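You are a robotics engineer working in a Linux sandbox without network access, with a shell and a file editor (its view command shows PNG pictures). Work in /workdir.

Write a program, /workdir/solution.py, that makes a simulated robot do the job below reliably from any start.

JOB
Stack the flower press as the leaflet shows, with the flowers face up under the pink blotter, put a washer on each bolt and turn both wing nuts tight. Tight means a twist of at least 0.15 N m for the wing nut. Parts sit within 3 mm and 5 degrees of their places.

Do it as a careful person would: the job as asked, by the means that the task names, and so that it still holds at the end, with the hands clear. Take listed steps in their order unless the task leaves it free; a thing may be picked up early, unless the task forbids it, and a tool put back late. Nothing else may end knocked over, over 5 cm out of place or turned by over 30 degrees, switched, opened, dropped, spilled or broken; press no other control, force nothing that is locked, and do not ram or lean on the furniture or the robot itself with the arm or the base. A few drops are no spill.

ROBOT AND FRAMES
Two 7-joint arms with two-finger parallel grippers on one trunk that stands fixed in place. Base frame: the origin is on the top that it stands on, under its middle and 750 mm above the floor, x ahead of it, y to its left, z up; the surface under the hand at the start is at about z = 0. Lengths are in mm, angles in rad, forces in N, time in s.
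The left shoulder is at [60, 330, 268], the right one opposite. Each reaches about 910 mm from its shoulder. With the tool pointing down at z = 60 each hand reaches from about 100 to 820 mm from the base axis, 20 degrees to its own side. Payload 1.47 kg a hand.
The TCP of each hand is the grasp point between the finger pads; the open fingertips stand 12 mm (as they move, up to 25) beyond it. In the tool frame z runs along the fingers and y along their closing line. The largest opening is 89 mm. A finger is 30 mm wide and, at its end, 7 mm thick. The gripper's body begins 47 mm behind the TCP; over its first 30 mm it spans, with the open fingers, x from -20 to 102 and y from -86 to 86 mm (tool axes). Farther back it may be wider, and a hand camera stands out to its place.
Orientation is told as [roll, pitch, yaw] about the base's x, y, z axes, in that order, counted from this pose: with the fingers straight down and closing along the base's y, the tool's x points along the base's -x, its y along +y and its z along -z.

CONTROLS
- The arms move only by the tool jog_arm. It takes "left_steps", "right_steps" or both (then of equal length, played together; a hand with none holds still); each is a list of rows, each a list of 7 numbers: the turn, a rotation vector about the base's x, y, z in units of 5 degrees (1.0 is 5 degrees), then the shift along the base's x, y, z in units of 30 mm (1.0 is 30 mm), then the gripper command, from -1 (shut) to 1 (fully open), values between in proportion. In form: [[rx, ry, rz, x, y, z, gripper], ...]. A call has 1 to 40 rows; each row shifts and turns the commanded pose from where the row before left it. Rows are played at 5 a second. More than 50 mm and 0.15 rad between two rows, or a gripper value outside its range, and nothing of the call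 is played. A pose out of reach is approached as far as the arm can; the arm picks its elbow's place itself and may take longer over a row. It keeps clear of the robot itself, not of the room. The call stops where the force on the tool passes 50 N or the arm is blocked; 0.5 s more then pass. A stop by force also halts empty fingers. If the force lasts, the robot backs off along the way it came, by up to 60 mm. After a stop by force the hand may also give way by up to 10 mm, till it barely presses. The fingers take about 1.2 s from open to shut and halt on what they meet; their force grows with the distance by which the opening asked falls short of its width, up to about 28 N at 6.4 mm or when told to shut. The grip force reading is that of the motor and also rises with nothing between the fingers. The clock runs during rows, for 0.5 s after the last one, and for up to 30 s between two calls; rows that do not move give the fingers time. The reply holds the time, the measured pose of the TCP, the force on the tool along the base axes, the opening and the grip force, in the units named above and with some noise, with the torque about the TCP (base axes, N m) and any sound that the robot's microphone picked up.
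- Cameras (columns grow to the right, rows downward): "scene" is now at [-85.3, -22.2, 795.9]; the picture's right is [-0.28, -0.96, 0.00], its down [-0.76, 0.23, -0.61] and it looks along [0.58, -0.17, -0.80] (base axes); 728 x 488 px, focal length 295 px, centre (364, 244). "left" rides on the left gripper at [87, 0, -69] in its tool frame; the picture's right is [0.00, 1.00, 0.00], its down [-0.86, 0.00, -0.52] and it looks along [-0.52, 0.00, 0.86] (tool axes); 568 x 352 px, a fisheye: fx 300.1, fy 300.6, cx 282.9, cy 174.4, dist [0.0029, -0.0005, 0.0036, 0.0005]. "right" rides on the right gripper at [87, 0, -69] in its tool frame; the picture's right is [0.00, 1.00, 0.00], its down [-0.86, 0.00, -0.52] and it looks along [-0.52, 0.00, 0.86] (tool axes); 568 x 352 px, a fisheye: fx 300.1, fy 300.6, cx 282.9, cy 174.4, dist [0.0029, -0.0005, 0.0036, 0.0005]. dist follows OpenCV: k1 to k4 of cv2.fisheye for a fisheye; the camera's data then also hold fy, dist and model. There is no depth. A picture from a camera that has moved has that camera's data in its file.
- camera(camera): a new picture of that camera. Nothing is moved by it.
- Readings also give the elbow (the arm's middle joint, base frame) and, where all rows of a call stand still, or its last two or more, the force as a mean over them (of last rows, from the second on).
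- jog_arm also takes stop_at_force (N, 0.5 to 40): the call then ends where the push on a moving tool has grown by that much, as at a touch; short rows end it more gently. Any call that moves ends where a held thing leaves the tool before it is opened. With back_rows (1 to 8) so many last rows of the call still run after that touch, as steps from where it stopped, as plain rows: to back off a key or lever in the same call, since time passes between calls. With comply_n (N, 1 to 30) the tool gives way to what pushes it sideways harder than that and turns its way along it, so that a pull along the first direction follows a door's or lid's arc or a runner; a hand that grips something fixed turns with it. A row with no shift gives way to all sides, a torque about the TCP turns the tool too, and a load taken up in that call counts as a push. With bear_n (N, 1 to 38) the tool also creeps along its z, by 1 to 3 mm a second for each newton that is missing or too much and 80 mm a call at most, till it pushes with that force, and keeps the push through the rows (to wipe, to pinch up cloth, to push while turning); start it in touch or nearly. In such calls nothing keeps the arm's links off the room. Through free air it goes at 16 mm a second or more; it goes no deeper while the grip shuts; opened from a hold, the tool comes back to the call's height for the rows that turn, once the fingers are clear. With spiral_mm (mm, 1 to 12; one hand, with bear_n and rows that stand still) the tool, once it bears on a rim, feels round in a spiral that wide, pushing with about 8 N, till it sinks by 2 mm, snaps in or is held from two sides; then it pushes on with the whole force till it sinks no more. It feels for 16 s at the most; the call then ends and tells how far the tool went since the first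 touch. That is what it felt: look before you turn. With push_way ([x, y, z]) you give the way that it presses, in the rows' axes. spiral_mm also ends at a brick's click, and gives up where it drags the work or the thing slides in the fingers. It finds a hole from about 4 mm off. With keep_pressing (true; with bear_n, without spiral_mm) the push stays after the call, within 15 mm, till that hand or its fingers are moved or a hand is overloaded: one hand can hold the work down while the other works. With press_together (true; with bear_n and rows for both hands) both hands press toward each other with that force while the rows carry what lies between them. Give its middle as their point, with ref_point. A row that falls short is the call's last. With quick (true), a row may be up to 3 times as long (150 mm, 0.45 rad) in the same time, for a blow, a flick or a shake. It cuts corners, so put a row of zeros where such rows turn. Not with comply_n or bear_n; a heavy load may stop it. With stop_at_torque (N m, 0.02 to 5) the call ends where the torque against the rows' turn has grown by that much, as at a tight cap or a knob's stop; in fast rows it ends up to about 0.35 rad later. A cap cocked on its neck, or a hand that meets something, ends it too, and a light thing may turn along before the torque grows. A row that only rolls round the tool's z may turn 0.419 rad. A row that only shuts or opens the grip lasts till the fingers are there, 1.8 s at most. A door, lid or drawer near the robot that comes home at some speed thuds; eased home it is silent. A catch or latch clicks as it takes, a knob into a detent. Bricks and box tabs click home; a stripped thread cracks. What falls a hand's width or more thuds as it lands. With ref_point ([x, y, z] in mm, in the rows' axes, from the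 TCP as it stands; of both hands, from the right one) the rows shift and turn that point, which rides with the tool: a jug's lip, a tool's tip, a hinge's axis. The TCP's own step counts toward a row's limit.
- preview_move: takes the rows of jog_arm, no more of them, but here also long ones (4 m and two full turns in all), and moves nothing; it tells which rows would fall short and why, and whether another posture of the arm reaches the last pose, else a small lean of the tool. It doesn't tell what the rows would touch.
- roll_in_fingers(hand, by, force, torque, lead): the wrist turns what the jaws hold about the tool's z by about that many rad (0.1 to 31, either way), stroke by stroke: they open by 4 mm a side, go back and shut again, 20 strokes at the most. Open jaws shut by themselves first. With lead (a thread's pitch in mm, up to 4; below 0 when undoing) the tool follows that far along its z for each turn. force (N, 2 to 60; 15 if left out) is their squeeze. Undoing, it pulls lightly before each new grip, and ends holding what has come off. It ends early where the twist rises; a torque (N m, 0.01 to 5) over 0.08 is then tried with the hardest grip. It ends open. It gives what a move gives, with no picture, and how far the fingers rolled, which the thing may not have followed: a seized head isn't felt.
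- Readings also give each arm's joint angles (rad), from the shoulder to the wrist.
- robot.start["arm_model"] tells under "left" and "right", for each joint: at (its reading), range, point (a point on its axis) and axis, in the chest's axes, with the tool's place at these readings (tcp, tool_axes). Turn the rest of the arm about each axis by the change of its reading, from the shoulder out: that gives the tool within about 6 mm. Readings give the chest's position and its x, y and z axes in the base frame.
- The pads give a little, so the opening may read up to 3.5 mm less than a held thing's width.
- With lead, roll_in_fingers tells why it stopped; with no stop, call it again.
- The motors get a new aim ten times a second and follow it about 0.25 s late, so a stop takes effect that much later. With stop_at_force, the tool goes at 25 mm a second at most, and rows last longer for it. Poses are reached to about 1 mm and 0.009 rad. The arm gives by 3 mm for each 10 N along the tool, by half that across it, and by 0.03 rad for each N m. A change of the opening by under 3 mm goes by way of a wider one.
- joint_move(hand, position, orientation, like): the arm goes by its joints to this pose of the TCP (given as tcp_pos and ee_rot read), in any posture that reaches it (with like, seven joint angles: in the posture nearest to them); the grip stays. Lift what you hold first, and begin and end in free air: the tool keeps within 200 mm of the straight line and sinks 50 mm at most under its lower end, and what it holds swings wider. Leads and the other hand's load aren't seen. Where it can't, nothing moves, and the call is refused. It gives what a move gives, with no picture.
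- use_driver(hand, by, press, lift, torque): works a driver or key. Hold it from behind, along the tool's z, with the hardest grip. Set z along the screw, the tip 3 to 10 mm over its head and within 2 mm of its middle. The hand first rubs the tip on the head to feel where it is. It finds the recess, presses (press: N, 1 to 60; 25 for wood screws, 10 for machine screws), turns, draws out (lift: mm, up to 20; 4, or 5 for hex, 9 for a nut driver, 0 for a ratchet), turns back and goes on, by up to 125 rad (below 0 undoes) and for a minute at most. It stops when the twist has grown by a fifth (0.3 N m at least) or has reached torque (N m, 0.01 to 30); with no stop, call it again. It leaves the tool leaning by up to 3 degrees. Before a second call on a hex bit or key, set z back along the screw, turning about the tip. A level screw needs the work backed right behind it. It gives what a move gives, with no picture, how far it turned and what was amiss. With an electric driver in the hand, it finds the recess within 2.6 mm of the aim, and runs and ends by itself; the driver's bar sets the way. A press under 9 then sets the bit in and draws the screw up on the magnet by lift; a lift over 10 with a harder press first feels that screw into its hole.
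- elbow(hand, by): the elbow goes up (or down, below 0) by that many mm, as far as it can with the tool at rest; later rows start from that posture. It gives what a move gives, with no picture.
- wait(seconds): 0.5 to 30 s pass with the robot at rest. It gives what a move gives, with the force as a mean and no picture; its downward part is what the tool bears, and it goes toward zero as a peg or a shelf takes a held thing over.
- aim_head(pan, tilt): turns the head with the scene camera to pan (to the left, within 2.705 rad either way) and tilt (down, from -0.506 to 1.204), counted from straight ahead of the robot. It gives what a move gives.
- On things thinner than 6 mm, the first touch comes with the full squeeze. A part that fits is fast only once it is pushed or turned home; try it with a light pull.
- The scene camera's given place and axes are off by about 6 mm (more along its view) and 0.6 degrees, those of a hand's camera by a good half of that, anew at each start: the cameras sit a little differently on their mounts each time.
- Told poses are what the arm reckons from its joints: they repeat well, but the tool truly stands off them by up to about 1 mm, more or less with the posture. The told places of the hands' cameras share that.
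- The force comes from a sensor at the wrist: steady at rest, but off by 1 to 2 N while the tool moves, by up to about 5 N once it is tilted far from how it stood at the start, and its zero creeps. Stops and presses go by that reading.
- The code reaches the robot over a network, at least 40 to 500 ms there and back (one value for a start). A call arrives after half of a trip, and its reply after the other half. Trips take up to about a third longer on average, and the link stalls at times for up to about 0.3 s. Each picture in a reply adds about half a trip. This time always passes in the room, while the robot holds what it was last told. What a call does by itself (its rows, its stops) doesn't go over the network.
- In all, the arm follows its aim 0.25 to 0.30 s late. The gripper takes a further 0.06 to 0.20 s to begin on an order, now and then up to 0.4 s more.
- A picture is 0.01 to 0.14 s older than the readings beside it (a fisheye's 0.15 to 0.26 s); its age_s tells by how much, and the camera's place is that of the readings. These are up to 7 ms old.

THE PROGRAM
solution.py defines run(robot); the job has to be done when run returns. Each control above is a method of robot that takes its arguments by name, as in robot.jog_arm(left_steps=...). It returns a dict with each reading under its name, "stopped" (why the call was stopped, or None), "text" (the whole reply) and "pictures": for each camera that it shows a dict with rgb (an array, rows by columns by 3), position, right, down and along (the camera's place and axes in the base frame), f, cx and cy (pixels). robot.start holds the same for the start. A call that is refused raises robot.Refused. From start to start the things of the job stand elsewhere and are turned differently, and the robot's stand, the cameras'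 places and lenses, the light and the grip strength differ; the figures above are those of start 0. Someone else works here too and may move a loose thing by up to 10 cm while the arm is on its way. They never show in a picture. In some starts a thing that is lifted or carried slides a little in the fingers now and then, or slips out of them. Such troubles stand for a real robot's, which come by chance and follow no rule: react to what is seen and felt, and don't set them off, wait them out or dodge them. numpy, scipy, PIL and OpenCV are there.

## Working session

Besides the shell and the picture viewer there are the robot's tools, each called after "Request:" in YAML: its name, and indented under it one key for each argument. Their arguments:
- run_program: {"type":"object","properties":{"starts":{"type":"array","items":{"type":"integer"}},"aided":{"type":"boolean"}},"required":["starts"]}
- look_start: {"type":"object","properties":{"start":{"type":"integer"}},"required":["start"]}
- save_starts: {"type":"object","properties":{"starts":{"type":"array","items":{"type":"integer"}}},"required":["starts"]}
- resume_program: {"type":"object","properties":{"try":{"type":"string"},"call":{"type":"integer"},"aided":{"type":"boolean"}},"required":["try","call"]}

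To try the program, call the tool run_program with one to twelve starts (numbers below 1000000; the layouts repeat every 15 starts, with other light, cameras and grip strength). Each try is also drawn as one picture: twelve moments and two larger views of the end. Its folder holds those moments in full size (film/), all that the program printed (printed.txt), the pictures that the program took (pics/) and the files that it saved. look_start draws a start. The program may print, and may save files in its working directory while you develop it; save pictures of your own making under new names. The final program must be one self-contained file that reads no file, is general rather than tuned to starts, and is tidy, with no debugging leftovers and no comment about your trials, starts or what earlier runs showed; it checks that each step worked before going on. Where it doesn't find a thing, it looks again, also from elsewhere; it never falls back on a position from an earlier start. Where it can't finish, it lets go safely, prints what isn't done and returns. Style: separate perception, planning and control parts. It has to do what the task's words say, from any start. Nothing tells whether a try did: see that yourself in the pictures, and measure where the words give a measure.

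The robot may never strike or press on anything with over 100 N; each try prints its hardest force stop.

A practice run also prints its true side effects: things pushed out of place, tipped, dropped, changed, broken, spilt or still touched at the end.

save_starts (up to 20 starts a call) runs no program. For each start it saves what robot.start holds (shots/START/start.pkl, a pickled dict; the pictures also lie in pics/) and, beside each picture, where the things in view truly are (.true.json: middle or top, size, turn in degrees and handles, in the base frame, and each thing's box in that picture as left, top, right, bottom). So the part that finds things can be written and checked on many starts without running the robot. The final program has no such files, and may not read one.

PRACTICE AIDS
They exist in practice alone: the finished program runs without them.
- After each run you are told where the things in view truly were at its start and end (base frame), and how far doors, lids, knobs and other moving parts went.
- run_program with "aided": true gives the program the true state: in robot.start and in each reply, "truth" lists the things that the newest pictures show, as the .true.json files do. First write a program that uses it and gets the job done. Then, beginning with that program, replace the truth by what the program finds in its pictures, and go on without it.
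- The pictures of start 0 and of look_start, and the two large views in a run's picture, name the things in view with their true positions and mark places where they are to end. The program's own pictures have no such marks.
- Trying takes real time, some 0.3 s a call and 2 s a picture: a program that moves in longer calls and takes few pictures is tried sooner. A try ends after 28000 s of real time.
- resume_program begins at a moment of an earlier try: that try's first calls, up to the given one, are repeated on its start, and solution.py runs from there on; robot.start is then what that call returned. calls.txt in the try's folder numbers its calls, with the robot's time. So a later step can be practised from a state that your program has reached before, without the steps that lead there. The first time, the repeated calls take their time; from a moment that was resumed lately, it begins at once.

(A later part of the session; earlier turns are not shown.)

```bash
cd /workdir && wc -l src/*.py && cat src/00_head.py src/10_camera.py
```

```text
  177 src/00_head.py
  309 src/10_camera.py
  493 src/20_find.py
  265 src/30_plan.py
  151 src/40_hand.py
  443 src/50_job.py
 1838 total
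"""Assemble the flower press and tighten its wing nuts.

Lengths are in mm and angles in rad. The world frame is the robot's base frame with the table at z = 0.
A part's frame has its origin in the middle of its underside, x along its length and z up.
The hand frame has its origin in the TCP, x away from the camera, y along the closing line and z up the fingers.
"""
from dataclasses import dataclass, replace
from functools import partial
from itertools import product

import cv2
import numpy as np
from scipy.optimize import least_squares
from scipy.spatial.transform import Rotation

# ======================================================================================================================
# The kit
# ======================================================================================================================

SIZES = {
    "base": (150.0, 52.0, 14.0),
    "spacer": (148.0, 50.0, 4.0),
    "flower blotter": (148.0, 50.0, 4.0),
    "pink blotter": (148.0, 50.0, 4.0),
    "top": (150.0, 52.0, 9.0),
    "washer": (18.0, 18.0, 4.0),
    "nut": (32.0, 12.4, 17.0),
}
LEAFLET_ORDER = ("spacer", "flower blotter", "pink blotter", "spacer", "top")
PLATES = frozenset(LEAFLET_ORDER)
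ENDS = (1, -1)

BOLT_X, BOLT_RADIUS, BOLT_TIP_RADIUS, BOLT_TOP = 62.0, 3.0, 2.1, 54.0
PLATE_HOLE, WASHER_HOLE, NUT_HOLE = 3.5, 3.3, 3.2
HUB_RADIUS, HUB_HEIGHT, WING_THICKNESS = 6.1, 8.0, 3.1
WING_OUTLINE = ((5.3, 2.0), (9.0, 3.0), (13.0, 6.5), (15.7, 10.5), (16.0, 13.5), (15.0, 16.0), (13.0, 17.0),
                (11.0, 16.8), (9.5, 15.0), (5.3, 8.0))

BASE_FACE = 13.2
LEAFLET_WIDTH, LEAFLET_LENGTH, LEAFLET_LEAN = 420.0, 297.0, np.radians(27)

MAT_SIZE = (250.0, 570.0, 8.0)
MAT_TOP = MAT_SIZE[2]
PLATE_REST = 16.0
PLATE_SEATS = ((-86.0, -195.0), (0.0, -195.0), (86.0, -195.0), (-86.0, 195.0), (0.0, 195.0))
MAT_FIXTURES = (
    [((x - 20, y + dy - 4, MAT_TOP), (x + 20, y + dy + 4, PLATE_REST)) for x, y in PLATE_SEATS for dy in (-40, 40)]
    + [((82, y - 3, MAT_TOP), (88, y + 3, 16)) for y in (160, 230)]
    + [((64.5, y - 5.5, MAT_TOP), (75.5, y + 5.5, 15)) for y in (-50, 50)]
    + [((68, y - 2, 15), (72, y + 2, 21)) for y in (-50, 50)]
)

UP = np.array([0.0, 0.0, 1.0])


class Trouble(Exception):
    """A step did not work; the caller may try it again."""


# ======================================================================================================================
# Geometry
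# ======================================================================================================================

def frame(x=0.0, y=0.0, z=0.0, roll=0.0, pitch=0.0, yaw=0.0):
    pose = np.eye(4)
    pose[:3, :3] = Rotation.from_euler("xyz", [roll, pitch, yaw]).as_matrix()
    pose[:3, 3] = x, y, z
    return pose


LEFTWARD = frame(yaw=np.pi / 2)


def nudge(six):
    """The pose that a shift and a rotation vector give."""
    pose = np.eye(4)
    pose[:3, :3] = cv2.Rodrigues(np.asarray(six[3:6], float))[0]
    pose[:3, 3] = six[:3]
    return pose


def shifted(pose, dx=0.0, dy=0.0, dz=0.0):
    """The pose moved along the world's axes."""
    return frame(dx, dy, dz) @ pose


def turned(pose, pivot, rotation_vector):
    """The pose turned about a point, with the rotation given along the world's axes."""
    return frame(*pivot) @ nudge(np.concatenate([np.zeros(3), rotation_vector])) @ frame(*-np.asarray(pivot)) @ pose


def inverse(pose):
    return np.linalg.inv(pose)


def carry(pose, points):
    return np.asarray(points, float) @ pose[:3, :3].T + pose[:3, 3]


def unit(vectors):
    return vectors / (np.linalg.norm(vectors, axis=-1, keepdims=True) + 1e-12)


def yaw_of(pose):
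    return float(np.arctan2(pose[1, 0], pose[0, 0]))


def tilt_of(pose):
    return float(np.arccos(np.clip(pose[2, 2], -1, 1)))


def levelled(pose, z=None):
    return frame(pose[0, 3], pose[1, 3], pose[2, 3] if z is None else z, yaw=yaw_of(pose))


def at_height(pose, z):
    return shifted(pose, dz=z - pose[2, 3])


def facing_as(pose, other):
    """Of the two equal poses of a part that looks the same after half a turn, the one nearer to `other`."""
    return pose if pose[:3, 0] @ other[:3, 0] >= 0 else pose @ frame(yaw=np.pi)


def apart(a, b):
    """The horizontal distance between two poses."""
    return float(np.hypot(*(a[:2, 3] - b[:2, 3])))


def wrap(angle, period=2 * np.pi):
    return (angle + period / 2) % period - period / 2


def ring(count, start=0.0, end=2 * np.pi):
    """Level unit vectors spread evenly over an arc."""
    angles = start + (np.arange(count) + 0.5) * (end - start) / count
    return np.stack([np.cos(angles), np.sin(angles), np.zeros(count)], 1)


def box_corners(low, high):
    return np.array([[x, y, z] for x in (low[0], high[0]) for y in (low[1], high[1]) for z in (low[2], high[2])], float)


def box_points(low, high, spacing=3.5):
    """Points spread over the surface of a box."""
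    ticks = [np.linspace(a, b, int((b - a) / spacing) + 2) for a, b in zip(low, high)]
    points = np.stack(np.meshgrid(*ticks), -1).reshape(-1, 3)
    return points[np.any((points == low) | (points == high), 1)]


def box_of(kind):
    length, width, height = SIZES[kind]
    return (-length / 2, -width / 2, 0.0), (length / 2, width / 2, height)


def finger_length(opening):
    """How far the fingertips stand beyond the TCP."""
    return float(np.interp(opening, [0, 18, 30, 40, 50, 60, 75, 89], [24.7, 25.1, 24.9, 24.1, 22.9, 21.1, 17.3, 12.2]))


def finger_boxes(opening):
    """Boxes (low, high) in the hand frame that enclose the fingers and their linkages."""
    half, tip = opening / 2, -finger_length(opening)
    sections = ((15, half, half + 7, tip, tip + 18), (15, half, half + 15, tip + 18, tip + 42),
                (18, half + 3, half + 24, tip + 36, tip + 52), (20, half + 3, max(half + 42, 60), tip + 48, 77))
    boxes = []
    for depth, inner, outer, bottom, top in sections:
        boxes.append(((-depth, inner, bottom), (depth, outer, top)))
        boxes.append(((-depth, -outer, bottom), (depth, -inner, top)))
    return boxes


def gripper_boxes(opening):
    """The fingers, the camera with its bracket, the gripper's body and the wrist."""
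    return finger_boxes(opening) + [((-104, -25, 47), (0, 25, 110)), ((-40, -55, 47), (40, 55, 160)),
                                    ((-60, -60, 160), (60, 60, 300))]


# ======================================================================================================================
# Perception: cameras and edge fitting
# ======================================================================================================================

USUAL_MAT_TONE = np.array([-0.28, 0.14], np.float32)


def tones_of(colours):
    """Colours as the logarithms of red over green and of green over blue, which do not change with the light."""
    return -np.diff(np.log(np.maximum(colours, 0) + 4), axis=-1)


class View:
    """A picture with its camera model. `mount` corrects the told pose of the camera.

    `tones` are counted from the tone of the green mat, which takes out the camera's colour cast.
    """

    def __init__(self, picture, mount):
        self.image = cv2.GaussianBlur(np.asarray(picture["rgb"], np.float32), (0, 0), 0.7)
        self.image *= 150 / max(np.percentile(self.image[::4, ::4], 80), 20)
        self.tones = tones_of(self.image)
        green = (self.tones[..., 0] < -0.15) & (self.tones[..., 1] > 0) & (self.image[..., 1] > 40)
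        self.tones -= np.median(self.tones[green], 0) if green.mean() > 0.02 else USUAL_MAT_TONE
        self.focal = np.array([picture["f"], picture.get("fy", picture["f"])], float)
        self.centre = np.array([picture["cx"], picture["cy"]], float)
        self.fisheye = np.asarray(picture["dist"], float)
        u, _, vt = np.linalg.svd(np.stack([picture["right"], picture["down"], picture["along"]], 1))
        self.told = np.eye(4)
        self.told[:3, :3], self.told[:3, 3] = u @ vt, picture["position"]
        self.pose = self.told @ mount
        self.clear = np.zeros(self.image.shape[:2], np.uint8)
        self.clear[3:-3, 3:-3] = 1

    @property
    def eye(self):
        return self.pose[:3, 3]

    def _stretch(self, angle):
        return 1 + np.polyval(np.append(self.fisheye[::-1], 0), angle ** 2)

    def project(self, points, pose=None):
        pose = self.pose if pose is None else pose
        local = (points - pose[:3, 3]) @ pose[:3, :3]
        radius = np.hypot(local[..., 0], local[..., 1]) + 1e-9
        angle = np.arctan2(radius, local[..., 2])
        return local[..., :2] * (angle * self._stretch(angle) / radius)[..., None] * self.focal + self.centre

    def rays(self, pixels):
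        flat = (np.asarray(pixels, float) - self.centre) / self.focal
        radius = np.linalg.norm(flat, axis=-1, keepdims=True) + 1e-12
        angle = radius
        for _ in range(6):
            angle = radius / self._stretch(angle)
        return np.concatenate([flat * np.sin(angle) / radius, np.cos(angle)], -1) @ self.pose[:3, :3].T

    def on_level(self, pixels, z):
        """Where the pixels' rays meet the level z."""
        rays = self.rays(pixels)
        return self.eye + rays * (z - self.eye[2]) / np.minimum(rays[..., 2:], -1e-3)

    def sample(self, pixels, image=None, how=cv2.INTER_LINEAR):
        image = self.image if image is None else image
        grid = np.asarray(pixels, np.float32)
        flat = grid if grid.ndim == 3 else grid.reshape(1, -1, 2)
        values = cv2.remap(image, flat, None, how, borderMode=cv2.BORDER_REPLICATE)
        return values.reshape(grid.shape[:-1] + image.shape[2:])

    def shows(self, pixels):
        return self.sample(pixels, self.clear, cv2.INTER_NEAREST) > 0

    def hide(self, pose, boxes, margin=2):
        """Mark the pixels that these boxes cover."""
        share = np.linspace(0, 1, 5)[:, None, None, None]
        for low, high in boxes:
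            corners = carry(pose, box_corners(low, high))
            points = (corners[:, None] * share + corners[None] * (1 - share)).reshape(-1, 3)
            hull = cv2.convexHull(np.round(self.project(points)).astype(np.int32))
            cv2.fillConvexPoly(self.clear, hull, 0)
            cv2.polylines(self.clear, [hull], True, 0, 2 * margin + 1)


@dataclass
class Outline:
    """Sample points on a part's edges, in the part's frame.

    `plain` points to the side on which the picture is of one colour; the edge is the first step met from there.
    """
    points: np.ndarray
    tangents: np.ndarray
    plain: np.ndarray
    weights: np.ndarray

    @staticmethod
    def of(points, tangents, plain, weights=1.0):
        points = np.asarray(points, float)
        return Outline(points, np.broadcast_to(tangents, points.shape), np.broadcast_to(plain, points.shape),
                       np.broadcast_to(weights, len(points)))

    def __add__(self, other):
        return Outline(*(np.concatenate([a, b]) for a, b in zip(vars(self).values(), vars(other).values())))

    def only(self, chosen):
        return Outline(*(values[chosen] for values in vars(self).values()))


NO_OUTLINE = Outline.of(np.zeros((0, 3)), UP, UP)


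def face_edges(points, outward, eye):
    """Edges of a level top face. Those above a wall that the camera sees are less sharp and count less."""
    wall_seen = np.sum(unit(eye - points) * outward, 1) > 0.03
    return Outline.of(points, np.cross(UP, outward), -outward, np.where(wall_seen, 0.4, 1.0))


def rectangle_outline(size, eye):
    length, width, height = size
    along, across = np.linspace(-0.47, 0.47, 22) * length, np.linspace(-0.42, 0.42, 10) * width
    points = [(x, side * width / 2, height) for side in (-1, 1) for x in along]
    points += [(side * length / 2, y, height) for side in (-1, 1) for y in across]
    outward = [(0, side, 0) for side in (-1, 1) for _ in along] + [(side, 0, 0) for side in (-1, 1) for _ in across]
    return face_edges(np.array(points), np.array(outward, float), eye)


def hole_outline(centre, radius, eye):
    return face_edges(centre + ring(16) * radius, -ring(16), eye)


def plate_outline(kind, eye):
    size = SIZES[kind]
    outline = rectangle_outline(size, eye)
    for side in (-1, 1):
        outline += hole_outline(np.array([side * BOLT_X, 0, size[2]]), PLATE_HOLE, eye)
    return outline


def washer_outline(eye):
    top = SIZES["washer"][2] * UP
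    return face_edges(top + ring(36) * SIZES["washer"][0] / 2, ring(36), eye) + hole_outline(top, WASHER_HOLE, eye)


def bolt_outline(x, foot, eye):
    """The silhouette of a bolt that stands free from the height `foot` up."""
    axis = np.array([x, 0.0, 0.0])
    away = (axis - eye) * [1, 1, 0]
    distance = np.linalg.norm(away)
    heading = np.arctan2(away[1], away[0])
    arc = ring(9, heading - np.pi / 2, heading + np.pi / 2)
    shoulder, tip = (axis + arc * radius + z * UP for radius, z in
                     ((BOLT_RADIUS, BOLT_TOP - BOLT_RADIUS + BOLT_TIP_RADIUS), (BOLT_TIP_RADIUS, BOLT_TOP)))
    sight = unit(tip - eye)
    tip_stands_out = np.sum(sight * arc, 1) > -sight[:, 2]
    outline = Outline.of(np.where(tip_stands_out[:, None], tip, shoulder), np.cross(UP, arc), arc + UP)
    if distance > 4 * BOLT_RADIUS:
        heights = np.arange(BOLT_TOP - 2, foot + 1, -2.0)[:, None] * UP
        for side in (-1, 1):
            angle = heading + side * (np.pi / 2 + np.arcsin(BOLT_RADIUS / distance))
            outward = np.array([np.cos(angle), np.sin(angle), 0])
            outline += Outline.of(axis + outward * BOLT_RADIUS + heights, UP, outward)
    return outline


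def nut_pieces():
    """The corners of the three convex pieces of a wing nut: its hub and its wings."""
    hub = np.concatenate([ring(24) * HUB_RADIUS + z * UP for z in (0, HUB_HEIGHT)])
    wing = np.array([(x, y, z) for x, z in WING_OUTLINE for y in (-WING_THICKNESS / 2, WING_THICKNESS / 2)])
    return hub, wing, wing * [-1, 1, 1]


NUT_PIECES = nut_pieces()


def nut_outline(eye):
    """The silhouette of a wing nut and the rim of its hole."""
    sight = unit(HUB_HEIGHT * UP - eye)
    right = unit(np.cross(sight, np.eye(3)[np.argmin(np.abs(sight))]))
    axes = np.stack([right, np.cross(sight, right)], 1)

    def flat(points):
        return ((points - eye) @ axes * np.linalg.norm(eye) / ((points - eye) @ sight)[:, None]).astype(np.float32)

    loops = [piece[cv2.convexHull(flat(piece), returnPoints=False)[:, 0]] for piece in NUT_PIECES]

    def uncovered(outline, covers):
        depths = [[cv2.pointPolygonTest(flat(loop), point.tolist(), True) for point in flat(outline.points)]
                  for loop in covers]
        return outline.only(np.max(depths, 0) < -0.5)

    pieces = []
    for index, loop in enumerate(loops):
        closed = np.concatenate([loop, loop[:1]])
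        marks = np.concatenate([[0], np.cumsum(np.linalg.norm(np.diff(flat(closed), axis=0), axis=1))])
        stops = np.arange(0.5, marks[-1], 1.0)
        points = np.stack([np.interp(stops, marks, closed[:, axis]) for axis in range(3)], 1)
        tangents = unit(np.diff(closed, axis=0))[np.searchsorted(marks, stops) - 1]
        outward = unit(np.cross(tangents, sight))
        outward *= np.sign(np.sum(outward * (points - loop.mean(0)), 1, keepdims=True))
        pieces.append(uncovered(Outline.of(points, tangents, outward), loops[:index] + loops[index + 1:]))
    outline = pieces[0] + pieces[1] + pieces[2]
    if abs(sight[2]) > 0.35:
        rim = ring(20) * NUT_HOLE + (HUB_HEIGHT if sight[2] < 0 else 0) * UP
        hole = Outline.of(rim, np.cross(UP, ring(20)), ring(20), 1.5)
        outline += uncovered(hole, loops[1:]) if sight[2] < 0 else hole
    return outline


EDGE_CHANNELS = np.array([[0.2, 0.2, 0.2], [0.9, -0.9, 0.0], [0.5, 0.5, -1.0]], np.float32)


@dataclass
class Matches:
    """Model points with the places in one view where their edges were found."""
    view: View
    points: np.ndarray
    pixels: np.ndarray
    normals: np.ndarray
    weights: np.ndarray
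    visible: float

    def errors(self, pose, camera=None):
        return np.sum((self.view.project(carry(pose, self.points), camera) - self.pixels) * self.normals, 1)


def match_edges(view, outline, pose, reach):
    """Search for each edge across its predicted place, up to `reach` pixels to either side."""
    pixels = view.project(carry(pose, outline.points))
    along = unit(view.project(carry(pose, outline.points + 0.1 * outline.tangents)) - pixels)
    normals = along[:, ::-1] * [-1, 1]
    plain = view.project(carry(pose, outline.points + 0.1 * outline.plain)) - pixels
    normals *= -np.sign(np.sum(normals * plain, 1, keepdims=True))
    steps = np.arange(-reach - 1, reach + 1.01, 0.25)
    lines = pixels[:, None] + normals[:, None] * steps[None, :, None]
    profile = sum(view.sample(lines + along[:, None] * side, how=cv2.INTER_CUBIC) for side in (-0.8, 0, 0.8)) / 3
    slope = np.linalg.norm((profile[:, 4:] - profile[:, :-4]) @ EDGE_CHANNELS.T, axis=2)
    before, here, after = slope[:, :-4], slope[:, 2:-2], slope[:, 4:]
    peaks = (here >= slope[:, 1:-3]) & (here > slope[:, 3:-1]) & (here > 3.5) & view.shows(lines[:, 4:-4])
    strength = np.where(peaks, here, 0)
    if reach > 3:
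        best = np.argmax(strength * np.exp(-0.5 * (steps[4:-4] / reach) ** 2), 1)
    else:
        best = np.argmax(strength >= 0.45 * strength.max(1, keepdims=True), 1)
    at = np.arange(len(best)), best
    bend = np.minimum(before[at] - 2 * here[at] + after[at], -1e-6)
    offsets = steps[4:-4][best] + np.clip(0.25 * (before[at] - after[at]) / bend, -0.25, 0.25)
    visible = view.shows(pixels)
    found = visible & peaks[at]
    return Matches(view, outline.points[found], (pixels + normals * offsets[:, None])[found], normals[found],
                   outline.weights[found], float(outline.weights[visible].sum()))


@dataclass
class Fit:
    """A fitted pose; `support` is the share of the visible outline that was found, `seen` how much was visible."""
    pose: np.ndarray
    support: float
    seen: float
    matches: list


def softened(errors, scale):
    """Residuals whose squares give the Cauchy loss."""
    return np.sign(errors) * np.sqrt(np.log1p((errors / scale) ** 2))


def level_slack(shift, turn):
    """The slack of a pose that is known to be level and whose height is known."""
    return shift, shift, 1e-3, 1e-5, 1e-5, turn


def fit_outline(views, outline_of, guess, slack, reaches=(10, 6, 3, 2.5, 2)):
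    """Fit a pose to the edges in the views. `slack` holds the expected errors of the guess along and about its axes."""
    slack = np.asarray(slack, float)
    pose, change, matches = guess, np.zeros(6), []
    for reach in reaches:
        matches = [match_edges(view, outline_of(carry(inverse(pose), view.eye)), pose, reach) for view in views]
        scale = max(0.4, reach / 5)

        def residuals(trial):
            moved = guess @ nudge(trial * slack)
            return np.concatenate([softened(m.errors(moved), scale) * np.sqrt(m.weights) for m in matches] + [trial])

        change = least_squares(residuals, change, method="lm", max_nfev=200).x
        pose = guess @ nudge(change * slack)
    seen = sum(m.visible for m in matches)
    found = sum(m.weights[np.abs(m.errors(pose)) < 0.9].sum() for m in matches)
    return Fit(pose, found / max(seen, 1.0), seen, matches)


def calibrate_mount(fits, rest):
    """The correction of a hand camera's told pose that makes several views of one level part agree.

    The part's underside lies at the height `rest`, which fixes the camera's height on the hand.
    """
    middle = np.mean([fit.pose[:2, 3] for fit in fits], 0)
    scale = np.array([10, 10, 10, 0.02, 0.02, 0.02])

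    def residuals(trial, softness):
        mount, pose = nudge(trial[:6] * scale), frame(trial[6], trial[7], rest, yaw=trial[8])
        rows = [softened(m.errors(pose, m.view.told @ mount), softness) * np.sqrt(m.weights)
                for fit in fits for m in fit.matches]
        return np.concatenate(rows + [trial[:6]])

    solution = np.concatenate([np.zeros(6), middle, [yaw_of(fits[0].pose)]])
    for softness in (20.0, 3.0, 0.8):
        solution = least_squares(residuals, solution, args=(softness,), method="lm").x
    miss = np.median(np.abs(residuals(solution, 100.0)[:-6])) * 100.0
    return nudge(solution[:6] * scale), frame(solution[6], solution[7], rest, yaw=solution[8]), miss
```

```bash
cd /workdir && cat src/30_plan.py
```

```text
# ======================================================================================================================
# Planning
# ======================================================================================================================

SHOULDER = np.array([60.0, 330.0])
ARM_REACH, WRIST_RANGE, MAX_TILT = 700.0, np.radians(150), np.radians(60)
APPROACH, GROUND_GAP = 24.0, 0.7
WORK_PLACE = (-15.0, 0.0)
THREADING_TURN = np.radians(250)


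def middle_yaw(side, pose):
    """The yaw at which the wrist of this arm (1 left, -1 right) is in the middle of its range."""
    x, y = pose[:2, 3] - SHOULDER * (1, side)
    return side * np.pi + float(np.arctan2(y, x))


def coordinates(side, pose):
    """Position, roll, pitch and yaw, with the yaw counted so that a straight way stays in the wrist's range."""
    roll, pitch, yaw = Rotation.from_matrix(pose[:3, :3]).as_euler("xyz")
    middle = middle_yaw(side, pose)
    return np.concatenate([pose[:3, 3], [roll, pitch, middle + wrap(yaw - middle)]])


def strain(side, pose):
    """A cost for an awkward pose of the hand; infinite where the arm is not to go."""
    twist = abs(wrap(yaw_of(pose) - middle_yaw(side, pose)))
    stretch = np.linalg.norm(carry(pose, (0, 0, 250))[:2] - SHOULDER * (1, side))
    if twist > WRIST_RANGE or stretch > ARM_REACH or tilt_of(pose) > MAX_TILT + 1e-3:
        return np.inf
    return 0.5 * twist ** 2 + 0.05 * max(stretch - 640, 0) + 3 * tilt_of(pose)


def camera_pose(x, y, z, pitch):
    """The pose of a hand whose camera is at this place, on the side away from the robot."""
    return frame(x, y, z, pitch=pitch, yaw=np.pi) @ frame(87, 0, -69)


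def survey_poses(side, second_round):
    places = ((450, 330, 280), (450, 170, 280)) if second_round else ((490, 270, 330), (490, 70, 330))
    return [camera_pose(x, side * y, z, np.radians(22)) for x, y, z in places]


def close_poses(point, wide):
    """Two poses from which a hand sees a thing past its fingers; `wide` for a thing as long as a plate."""
    ahead, aside, height = (8, 50, 140) if wide else (20, 40, 112)
    return [frame(point[0] - ahead, point[1] + way * aside, height, yaw=np.pi) for way in (-1, 1)]


def calibration_poses(side, plate):
    """Views of a plate from three sides and two heights."""
    across = wrap(yaw_of(plate) - np.pi / 2, np.pi)
    return [frame(*plate[:2, 3], z, yaw=across + side * quarters * np.pi / 2) @ frame(ahead, aside)
            for quarters, z, ahead, aside in ((1, 150, 0, 0), (1, 95, 0, 55), (1, 95, 0, -55), (2, 92, 20, 0), (3, 92, 0, 0))]


def lies_on_rails(part, mat):
    place = carry(inverse(mat), part.pose[:3, 3])[:2]
    return part.kind in PLATES and np.linalg.norm(place - np.array(PLATE_SEATS), axis=1).min() < 14


class Obstacles:
    """The things of a scene as a cloud of points."""

    def __init__(self, scene, without=None):
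        self.mat = scene.mat
        half = np.array(MAT_SIZE) / 2
        rim = box_points((-half[0], -half[1], MAT_TOP), (half[0], half[1], MAT_TOP))
        fixed = [rim[np.any(np.abs(rim[:, :2]) == half[:2], 1)]] + [box_points(*box) for box in MAT_FIXTURES]
        things = [carry(scene.mat, np.concatenate(fixed))]
        things += [part.points() for part in [scene.press, *scene.parts] if part is not None and part is not without]
        self.top = max(points[:, 2].max() for points in things)
        if scene.leaflet is not None:
            reach = LEAFLET_WIDTH / 2 + 12
            things.append(carry(scene.leaflet, box_points((4, -reach, 0), (4, reach, LEAFLET_LENGTH), 9)))
        self.points = np.unique(np.concatenate(things), axis=0)

    def ground(self, points):
        on_mat = np.all(np.abs(carry(inverse(self.mat), points)[..., :2]) < np.array(MAT_SIZE[:2]) / 2 + 1, -1)
        return np.where(on_mat, MAT_TOP, 0.0)

    def over_ground(self, pose, boxes):
        corners = carry(pose, np.concatenate([box_corners(*box) for box in boxes]))
        return float(np.min(corners[:, 2] - self.ground(corners)))

    def clearance(self, pose, boxes, enough, above=-1.0):
        """The distance from the boxes to the nearest point higher than `above`, counted up to `enough`."""
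        local = (self.points[self.points[:, 2] > above] - pose[:3, 3]) @ pose[:3, :3]
        low, high = np.array(boxes, float).transpose(1, 0, 2)
        near = local[np.all((local > low.min(0) - enough) & (local < high.max(0) + enough), 1)][:, None]
        gaps = np.linalg.norm(np.maximum(np.maximum(low - near, near - high), 0), axis=2)
        return float(gaps.min(initial=enough))


def cheapest(options, further_cost, count=6):
    """The best few of (cost, option) pairs, with a further cost that is worked out only where it can matter."""
    best = []
    for cost, option in sorted(options, key=lambda pair: pair[0]):
        if cost == np.inf or (len(best) == count and cost > best[-1][0]):
            break
        total = cost + further_cost(option)
        if total < np.inf:
            best = sorted(best + [(total, option)], key=lambda pair: pair[0])[:count]
    return best


def crowding(clearance, least, enough):
    return np.inf if clearance < least else 20 * ((enough - clearance) / enough) ** 2


@dataclass
class Grasp:
    """A pose of the hand in the part's frame. `on_ground`: the fingertips go down as far as the ground lets them."""
    pose: np.ndarray
    width: float
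    opening: float
    on_ground: bool
    square: bool


def grips_of(kind):
    """Where a part can be gripped: (cost, frame with y across the part, width, how far the fingertips should pass it)."""
    _, width, height = SIZES[kind]
    if kind == "nut":
        return [(0, frame(z=13, yaw=np.pi / 2), SIZES["nut"][0], 10.0), (14, frame(z=6), 2 * HUB_RADIUS, 5.0)]
    if kind == "washer":
        return [(0, frame(z=height, yaw=yaw), width, height + 5) for yaw in np.radians(np.arange(0, 180, 15))]
    depth = height - 2 if kind == "base" else height + 5.5
    return [(abs(x) / 4, frame(x, 0, height), width, depth) for x in (0, -12, 12, -24, 24)]


def hand_turns(grip):
    """Ways to turn the hand on a grip: closing along it or level, and leaning about that line by various angles."""
    across, up = grip[:3, 1], grip[:3, 2]
    if up[2] > 0.9999:
        return [grip[:3, :3]]
    turns = []
    for line in [across] + ([unit(across * (1, 1, 0))] if 0.1 < abs(across[2]) < 0.75 else []):
        ahead = unit(np.cross(line, UP))
        upright = np.stack([ahead, line, np.cross(ahead, line)], 1)
        leans = [np.arctan2(up @ ahead, up @ upright[:, 2]), *np.radians(np.arange(-60, 61, 15))]
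        turns += [upright @ frame(pitch=lean)[:3, :3] for lean in leans]
    return turns


def plan_grasps(obstacles, side, part):
    """The best grasps of a part for one hand, as (cost, grasp)."""
    options = []
    for grip_cost, grip, width, depth in grips_of(part.kind):
        grip = part.pose @ grip
        for turn in hand_turns(grip):
            askew = float(np.arccos(np.clip(turn[:, 2] @ grip[:3, 2], -1, 1)))
            slip = float(np.arccos(np.clip(abs(turn[:, 1] @ grip[:3, 1]), 0, 1)))
            for flip, along, shallower in product((0, np.pi), (0,) if width > 40 else (0, -5, 5, -10, 10), (0, 3, 6)):
                pose = grip.copy()
                pose[:3, :3] = turn
                pose = pose @ frame(along, 0, finger_length(width) - depth + shallower, yaw=flip)
                cost = strain(side, pose)
                if cost == np.inf:
                    continue
                lift = max(GROUND_GAP - obstacles.over_ground(pose, finger_boxes(width)[:2]), 0) / pose[2, 2]
                if depth - shallower - lift < 2.4 or (shallower and lift):
                    continue
                square = askew < 0.05 and grip_cost < 10 and abs(along) < 6
                cost += grip_cost + (0 if square else 12 + 8 * askew + 10 * slip) + 0.5 * abs(along) + 1.2 * (shallower + lift)
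                for extra, room in ((0, 13), (2, 9), (5, 6)):
                    grasp = Grasp(inverse(part.pose) @ pose @ frame(z=lift), width * np.cos(slip), width + room, lift > 0, square)
                    options.append((cost + extra, grasp))

    def further_cost(grasp):
        pose, boxes = part.pose @ grasp.pose, gripper_boxes(grasp.opening)
        if obstacles.over_ground(pose, boxes[2:]) < 2:
            return np.inf
        ways = ((pose, boxes), (pose, finger_boxes(grasp.width)), (pose @ frame(z=APPROACH / 2), boxes),
                (pose @ frame(z=APPROACH), boxes))
        return crowding(min(obstacles.clearance(*way, 5.0) for way in ways), 0.6, 5.0)

    return cheapest(options, further_cost)


def work_room(obstacles, press):
    """How crowded the room is that the hands need around a press at this pose."""
    fingers = obstacles.clearance(press, [((-95, -46, 0), (95, 46, 60))], 24.0, above=press[2, 3] + 0.5)
    cameras = obstacles.clearance(press, [((-170, -104, 118), (170, 104, 180))], 24.0)
    return crowding(min(fingers, cameras), 0, 24.0)


def lies_fit_for_work(scene):
    """Whether the press lies flat in the middle of the mat with one end toward each arm."""
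    x, y = carry(inverse(scene.mat), scene.press.pose[:3, 3])[:2]
    askew = wrap(yaw_of(scene.press.pose) - yaw_of(scene.mat) - np.pi / 2, np.pi)
    return scene.press.lies_flat() and -100 < x < 35 and abs(y) < 45 and abs(askew) < 0.2


def resting_places(obstacles, scene, load, start):
    """Where a part may be put down, as (cost, pose): the press where it is built, a plate on rails, others on the mat."""
    if load.kind == "base":
        places = [(0.04 * np.hypot(x - WORK_PLACE[0], y - WORK_PLACE[1]), scene.mat @ frame(x, y, MAT_TOP, yaw=np.pi / 2))
                  for x in range(-90, 26, 5) for y in range(-30, 31, 10)]
        places = [(cost + work_room(obstacles, pose), pose) for cost, pose in places]
        return [(cost, pose @ frame(yaw=yaw)) for cost, pose in places for yaw in (0, np.pi)]
    if load.kind in PLATES:
        spots = [scene.mat @ frame(x, y, PLATE_REST, yaw=np.pi / 2) for x, y in PLATE_SEATS]
        yaws, box = (0, np.pi), box_of(load.kind)
    else:
        spots = [scene.mat @ frame(x, y, MAT_TOP) for x in range(-75, 76, 25) for y in range(-250, 251, 25)]
        spots = [spot for spot in spots if np.any(np.abs(carry(inverse(scene.press.pose), spot[:3, 3])[:2]) > (130, 65))]
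        yaws, box = np.radians(np.arange(0, 360, 30)), ((-12, -12, 0), (12, 12, 17))
    places = [(crowding(obstacles.clearance(spot, [box], 30.0, above=spot[2, 3] + 0.5), 4, 30.0) + 0.02 * apart(spot, start), spot)
              for spot in spots]
    return [(cost, spot @ frame(yaw=yaw)) for cost, spot in sorted(places, key=lambda pair: pair[0])[:12] for yaw in yaws]


def plan_put_downs(scene, side, load, opening, start):
    """The best poses of a hand for letting go of its load, with the load as level as the hand can make it."""
    obstacles = Obstacles(scene, scene.press if load.kind == "base" else None)
    boxes = gripper_boxes(opening + 10)
    options = []
    for cost, place in resting_places(obstacles, scene, load, start):
        level = place @ inverse(load.pose)
        for short in np.arange(0, max(tilt_of(level), 0.01), 0.15):
            pose = turned(level, place[:3, 3], unit(np.cross(level[:3, 2], UP)) * short)
            pose = shifted(pose, dz=place[2, 3] - replace(load, pose=pose @ load.pose).points()[:, 2].min())
            drop = max(GROUND_GAP - obstacles.over_ground(pose, boxes), 0)
            options.append((cost + strain(side, pose) + 20 * short + 1.5 * drop, shifted(pose, dz=drop)))
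    return cheapest(options, lambda pose: crowding(obstacles.clearance(pose, boxes, 5.0), 0.6, 5.0))


def plan_way(obstacles, side, start, goal, boxes):
    """Poses that lead up, across above all things and clear of the leaflet, and down."""
    corners = np.concatenate([box_corners(*box) for box in boxes])
    hanging = max(-(corners @ pose[2, :3]).min() for pose in (start, goal))
    for height in np.arange(obstacles.top + hanging + 8, 380, 15):
        ends = [at_height(pose, max(pose[2, 3], height)) for pose in (start, goal)]
        way = np.linspace(coordinates(side, ends[0]), coordinates(side, ends[1]), 25)[1:-1]
        if all(obstacles.clearance(frame(*station), boxes, 15.0, above=obstacles.top) >= 12 for station in way):
            break
    return [*ends, goal]


def holding_pose(press, end):
    """Where a hand grips the press at this end, leaning outward so that the other hand has room at the far bolt."""
    return press.pose @ frame(yaw=0 if end > 0 else np.pi) @ frame(72, 0, 28, pitch=np.radians(60))


def threading_pose(side, press, load, end):
    """The pose of a plate (`end` 0), a washer or a nut just above the bolt tips, turned to suit the wrist."""
    point = press.bolt(end, BOLT_TOP + 3)
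    if end == 0:
        poses = [frame(*point, yaw=yaw_of(press.pose) + half) for half in (0, np.pi)]
        return min(poses, key=lambda pose: strain(side, pose @ inverse(load.pose)))
    wound_up = THREADING_TURN / 2 if load.kind == "nut" else 0
    return frame(*point, yaw=middle_yaw(side, frame(*point)) + wound_up + yaw_of(load.pose))


def sighting_poses(press, target, load, end):
    """Two poses from which the camera sees the bolts past the load that is to go on them."""
    yaw = yaw_of(target @ inverse(load.pose))
    height = press.bolt(end)[2] + 14 - load.pose[2, 3]
    if end == 0:
        near = 1 if np.cos(yaw - yaw_of(press.pose)) < 0 else -1
        return [frame(*press.bolt(way * near)[:2], height, yaw=yaw) @ frame(50, way * 45) for way in (1, -1)]
    return [frame(*press.bolt(end)[:2], height, yaw=yaw) @ frame(50, way * 25) for way in (1, -1)]
```

```bash
cd /workdir && cat src/40_hand.py
```

```text
# ======================================================================================================================
# Control: one arm with its gripper and camera
# ======================================================================================================================

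TURN_UNIT, SHIFT_UNIT, FULL_OPENING, MAX_ROWS = np.radians(5), 30.0, 89.0, 40
FREE_HEIGHT = 210.0
REST_PLACE, REST_JOINTS = (400.0, 340.0, 300.0), np.radians([27, -30, -22, 131, -12, 77, 10])


class Hand:
    """Moves one hand along straight lines and keeps track of its commanded and its measured pose.

    `load` is the part between the fingers, with its pose in the hand's frame.
    """

    def __init__(self, robot, name):
        self.robot, self.name = robot, name
        self.side = 1 if name == "left" else -1
        self.mount = np.eye(4)
        self.reply = robot.start
        self.aim = coordinates(self.side, self.pose)
        self.asked_opening = min(self.opening, FULL_OPENING)
        self.load = None
        self.resting = False

    def _reading(self, what):
        return self.reply[f"{self.name}_{what}"]

    @property
    def pose(self):
        return frame(*self._reading("tcp_pos"), *self._reading("ee_rot"))

    @property
    def opening(self):
        return float(self._reading("width"))

    @property
    def twist(self):
        """The torque with which the work resists a clockwise turn."""
        return float(self._reading("torque")[2])

    @property
    def load_pose(self):
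        return self.pose @ self.load.pose

    def grips(self):
        return self.opening > self.asked_opening + 1.5

    def _stations(self, poses, step, turn):
        stations = [self.aim]
        for pose in poses:
            goal = coordinates(self.side, pose)
            way = goal - stations[-1]
            count = int(np.ceil(max(np.linalg.norm(way[:3]) / step, np.abs(way[3:]).sum() / turn, 1e-6)))
            stations += list(np.linspace(stations[-1], goal, count + 1)[1:])
        return stations[1:]

    def _rows(self, stations):
        command = float(np.clip(2 * self.asked_opening / FULL_OPENING - 1, -1, 1))
        rows = []
        for last, station in zip([self.aim, *stations], stations):
            turn = Rotation.from_euler("xyz", station[3:]) * Rotation.from_euler("xyz", last[3:]).inv()
            rows.append([*(turn.as_rotvec() / TURN_UNIT), *((station[:3] - last[:3]) / SHIFT_UNIT), command])
        return {f"{self.name}_steps": np.array(rows).tolist()}

    def _play(self, stations, **options):
        """Send one row for each station. Returns whether the stop asked for was met; any other stop is trouble."""
        self.resting = False
        for first in range(0, len(stations), MAX_ROWS):
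            some = stations[first:first + MAX_ROWS]
            self.reply = self.robot.jog_arm(**self._rows(some), **options)
            stopped = self.reply["stopped"]
            self.aim = coordinates(self.side, self.pose) if stopped else some[-1].copy()
            if "bear_n" in options:
                self.aim[2] = self.pose[2, 3]
            if self.load and not self.grips():
                kind, self.load = self.load.kind, None
                raise Trouble(f"the {kind} slipped out of the fingers")
            if stopped and not any(option.startswith("stop_at") for option in options):
                raise Trouble(f"the {self.name} hand was {stopped}")
            if stopped:
                return True
        return False

    def can_reach(self, *poses):
        stations = self._stations(poses, 150.0, 0.6)
        return "fall short" not in self.robot.preview_move(**self._rows(stations))["text"]

    def move(self, *poses, step=35.0, turn=0.14, rest=2, **options):
        """Go through the poses in steps of at most this length and turn. Returns whether a stop asked for was met."""
        stations = self._stations(poses, step, turn)
        if self._play(stations + stations[-1:] * rest, **options):
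            return True
        if np.linalg.norm(self.pose[:3, 3] - self.aim[:3]) > 10:
            self.aim = coordinates(self.side, self.pose)
            raise Trouble(f"the {self.name} hand did not get to its place")
        return False

    def settle(self, pose, tolerance=0.45, tries=3):
        """Correct the commanded pose till the measured one agrees with this one."""
        for _ in range(tries):
            miss = coordinates(self.side, pose) - coordinates(self.side, self.pose)
            if np.hypot(*miss[:2]) < tolerance and abs(miss[5]) * BOLT_X < 1.5 * tolerance:
                return
            miss[3:5] = 0
            self._play([self.aim + 0.8 * miss])

    def advance(self, distance, force, step, way=-UP):
        """Go straight on till the push has grown by `force`. Returns whether something was touched."""
        return self.move(shifted(frame(*self.aim), *(way * distance)), step=step, rest=0, stop_at_force=force)

    def lift(self, distance, step=15.0):
        self.move(shifted(frame(*self.aim), dz=distance), step=step, rest=0)

    def turn_about(self, point, angle, step, **options):
        """Turn about the vertical through a point. Returns whether a stop asked for was met."""
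        angles = np.linspace(0, angle, int(np.ceil(abs(angle) / step)) + 1)[1:]
        start = frame(*self.aim)
        return self.move(*(turned(start, point, UP * angle) for angle in angles), turn=2 * step, rest=0, **options)

    def set_opening(self, opening):
        self.asked_opening = opening
        self._play([self.aim] * 2)

    def release(self, room=12.0):
        self.load = None
        self.set_opening(min(self.opening + room, FULL_OPENING))

    def pause(self):
        self.reply = self.robot.wait(seconds=0.5)

    def park(self):
        """Go up, then by the joints to the side, in a posture that keeps shoulder and elbow off the things around."""
        if self.resting:
            return
        if self.aim[2] < FREE_HEIGHT - 10:
            self.lift(FREE_HEIGHT - self.aim[2], step=25.0)
        x, y, z = REST_PLACE
        self.reply = self.robot.joint_move(hand=self.name, position=[x, self.side * y, z],
                                           orientation=[0, 0, self.side * np.pi], like=REST_JOINTS.tolist())
        self.aim = coordinates(self.side, self.pose)
        self.resting = True

    def look(self):
        self.reply = {**self.reply, **self.robot.camera(camera=self.name)}
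        view = View(self.reply["pictures"][self.name], self.mount)
        view.hide(self.pose, finger_boxes(self.opening), margin=4)
        view.clear[-22:] = 0
        return view
```

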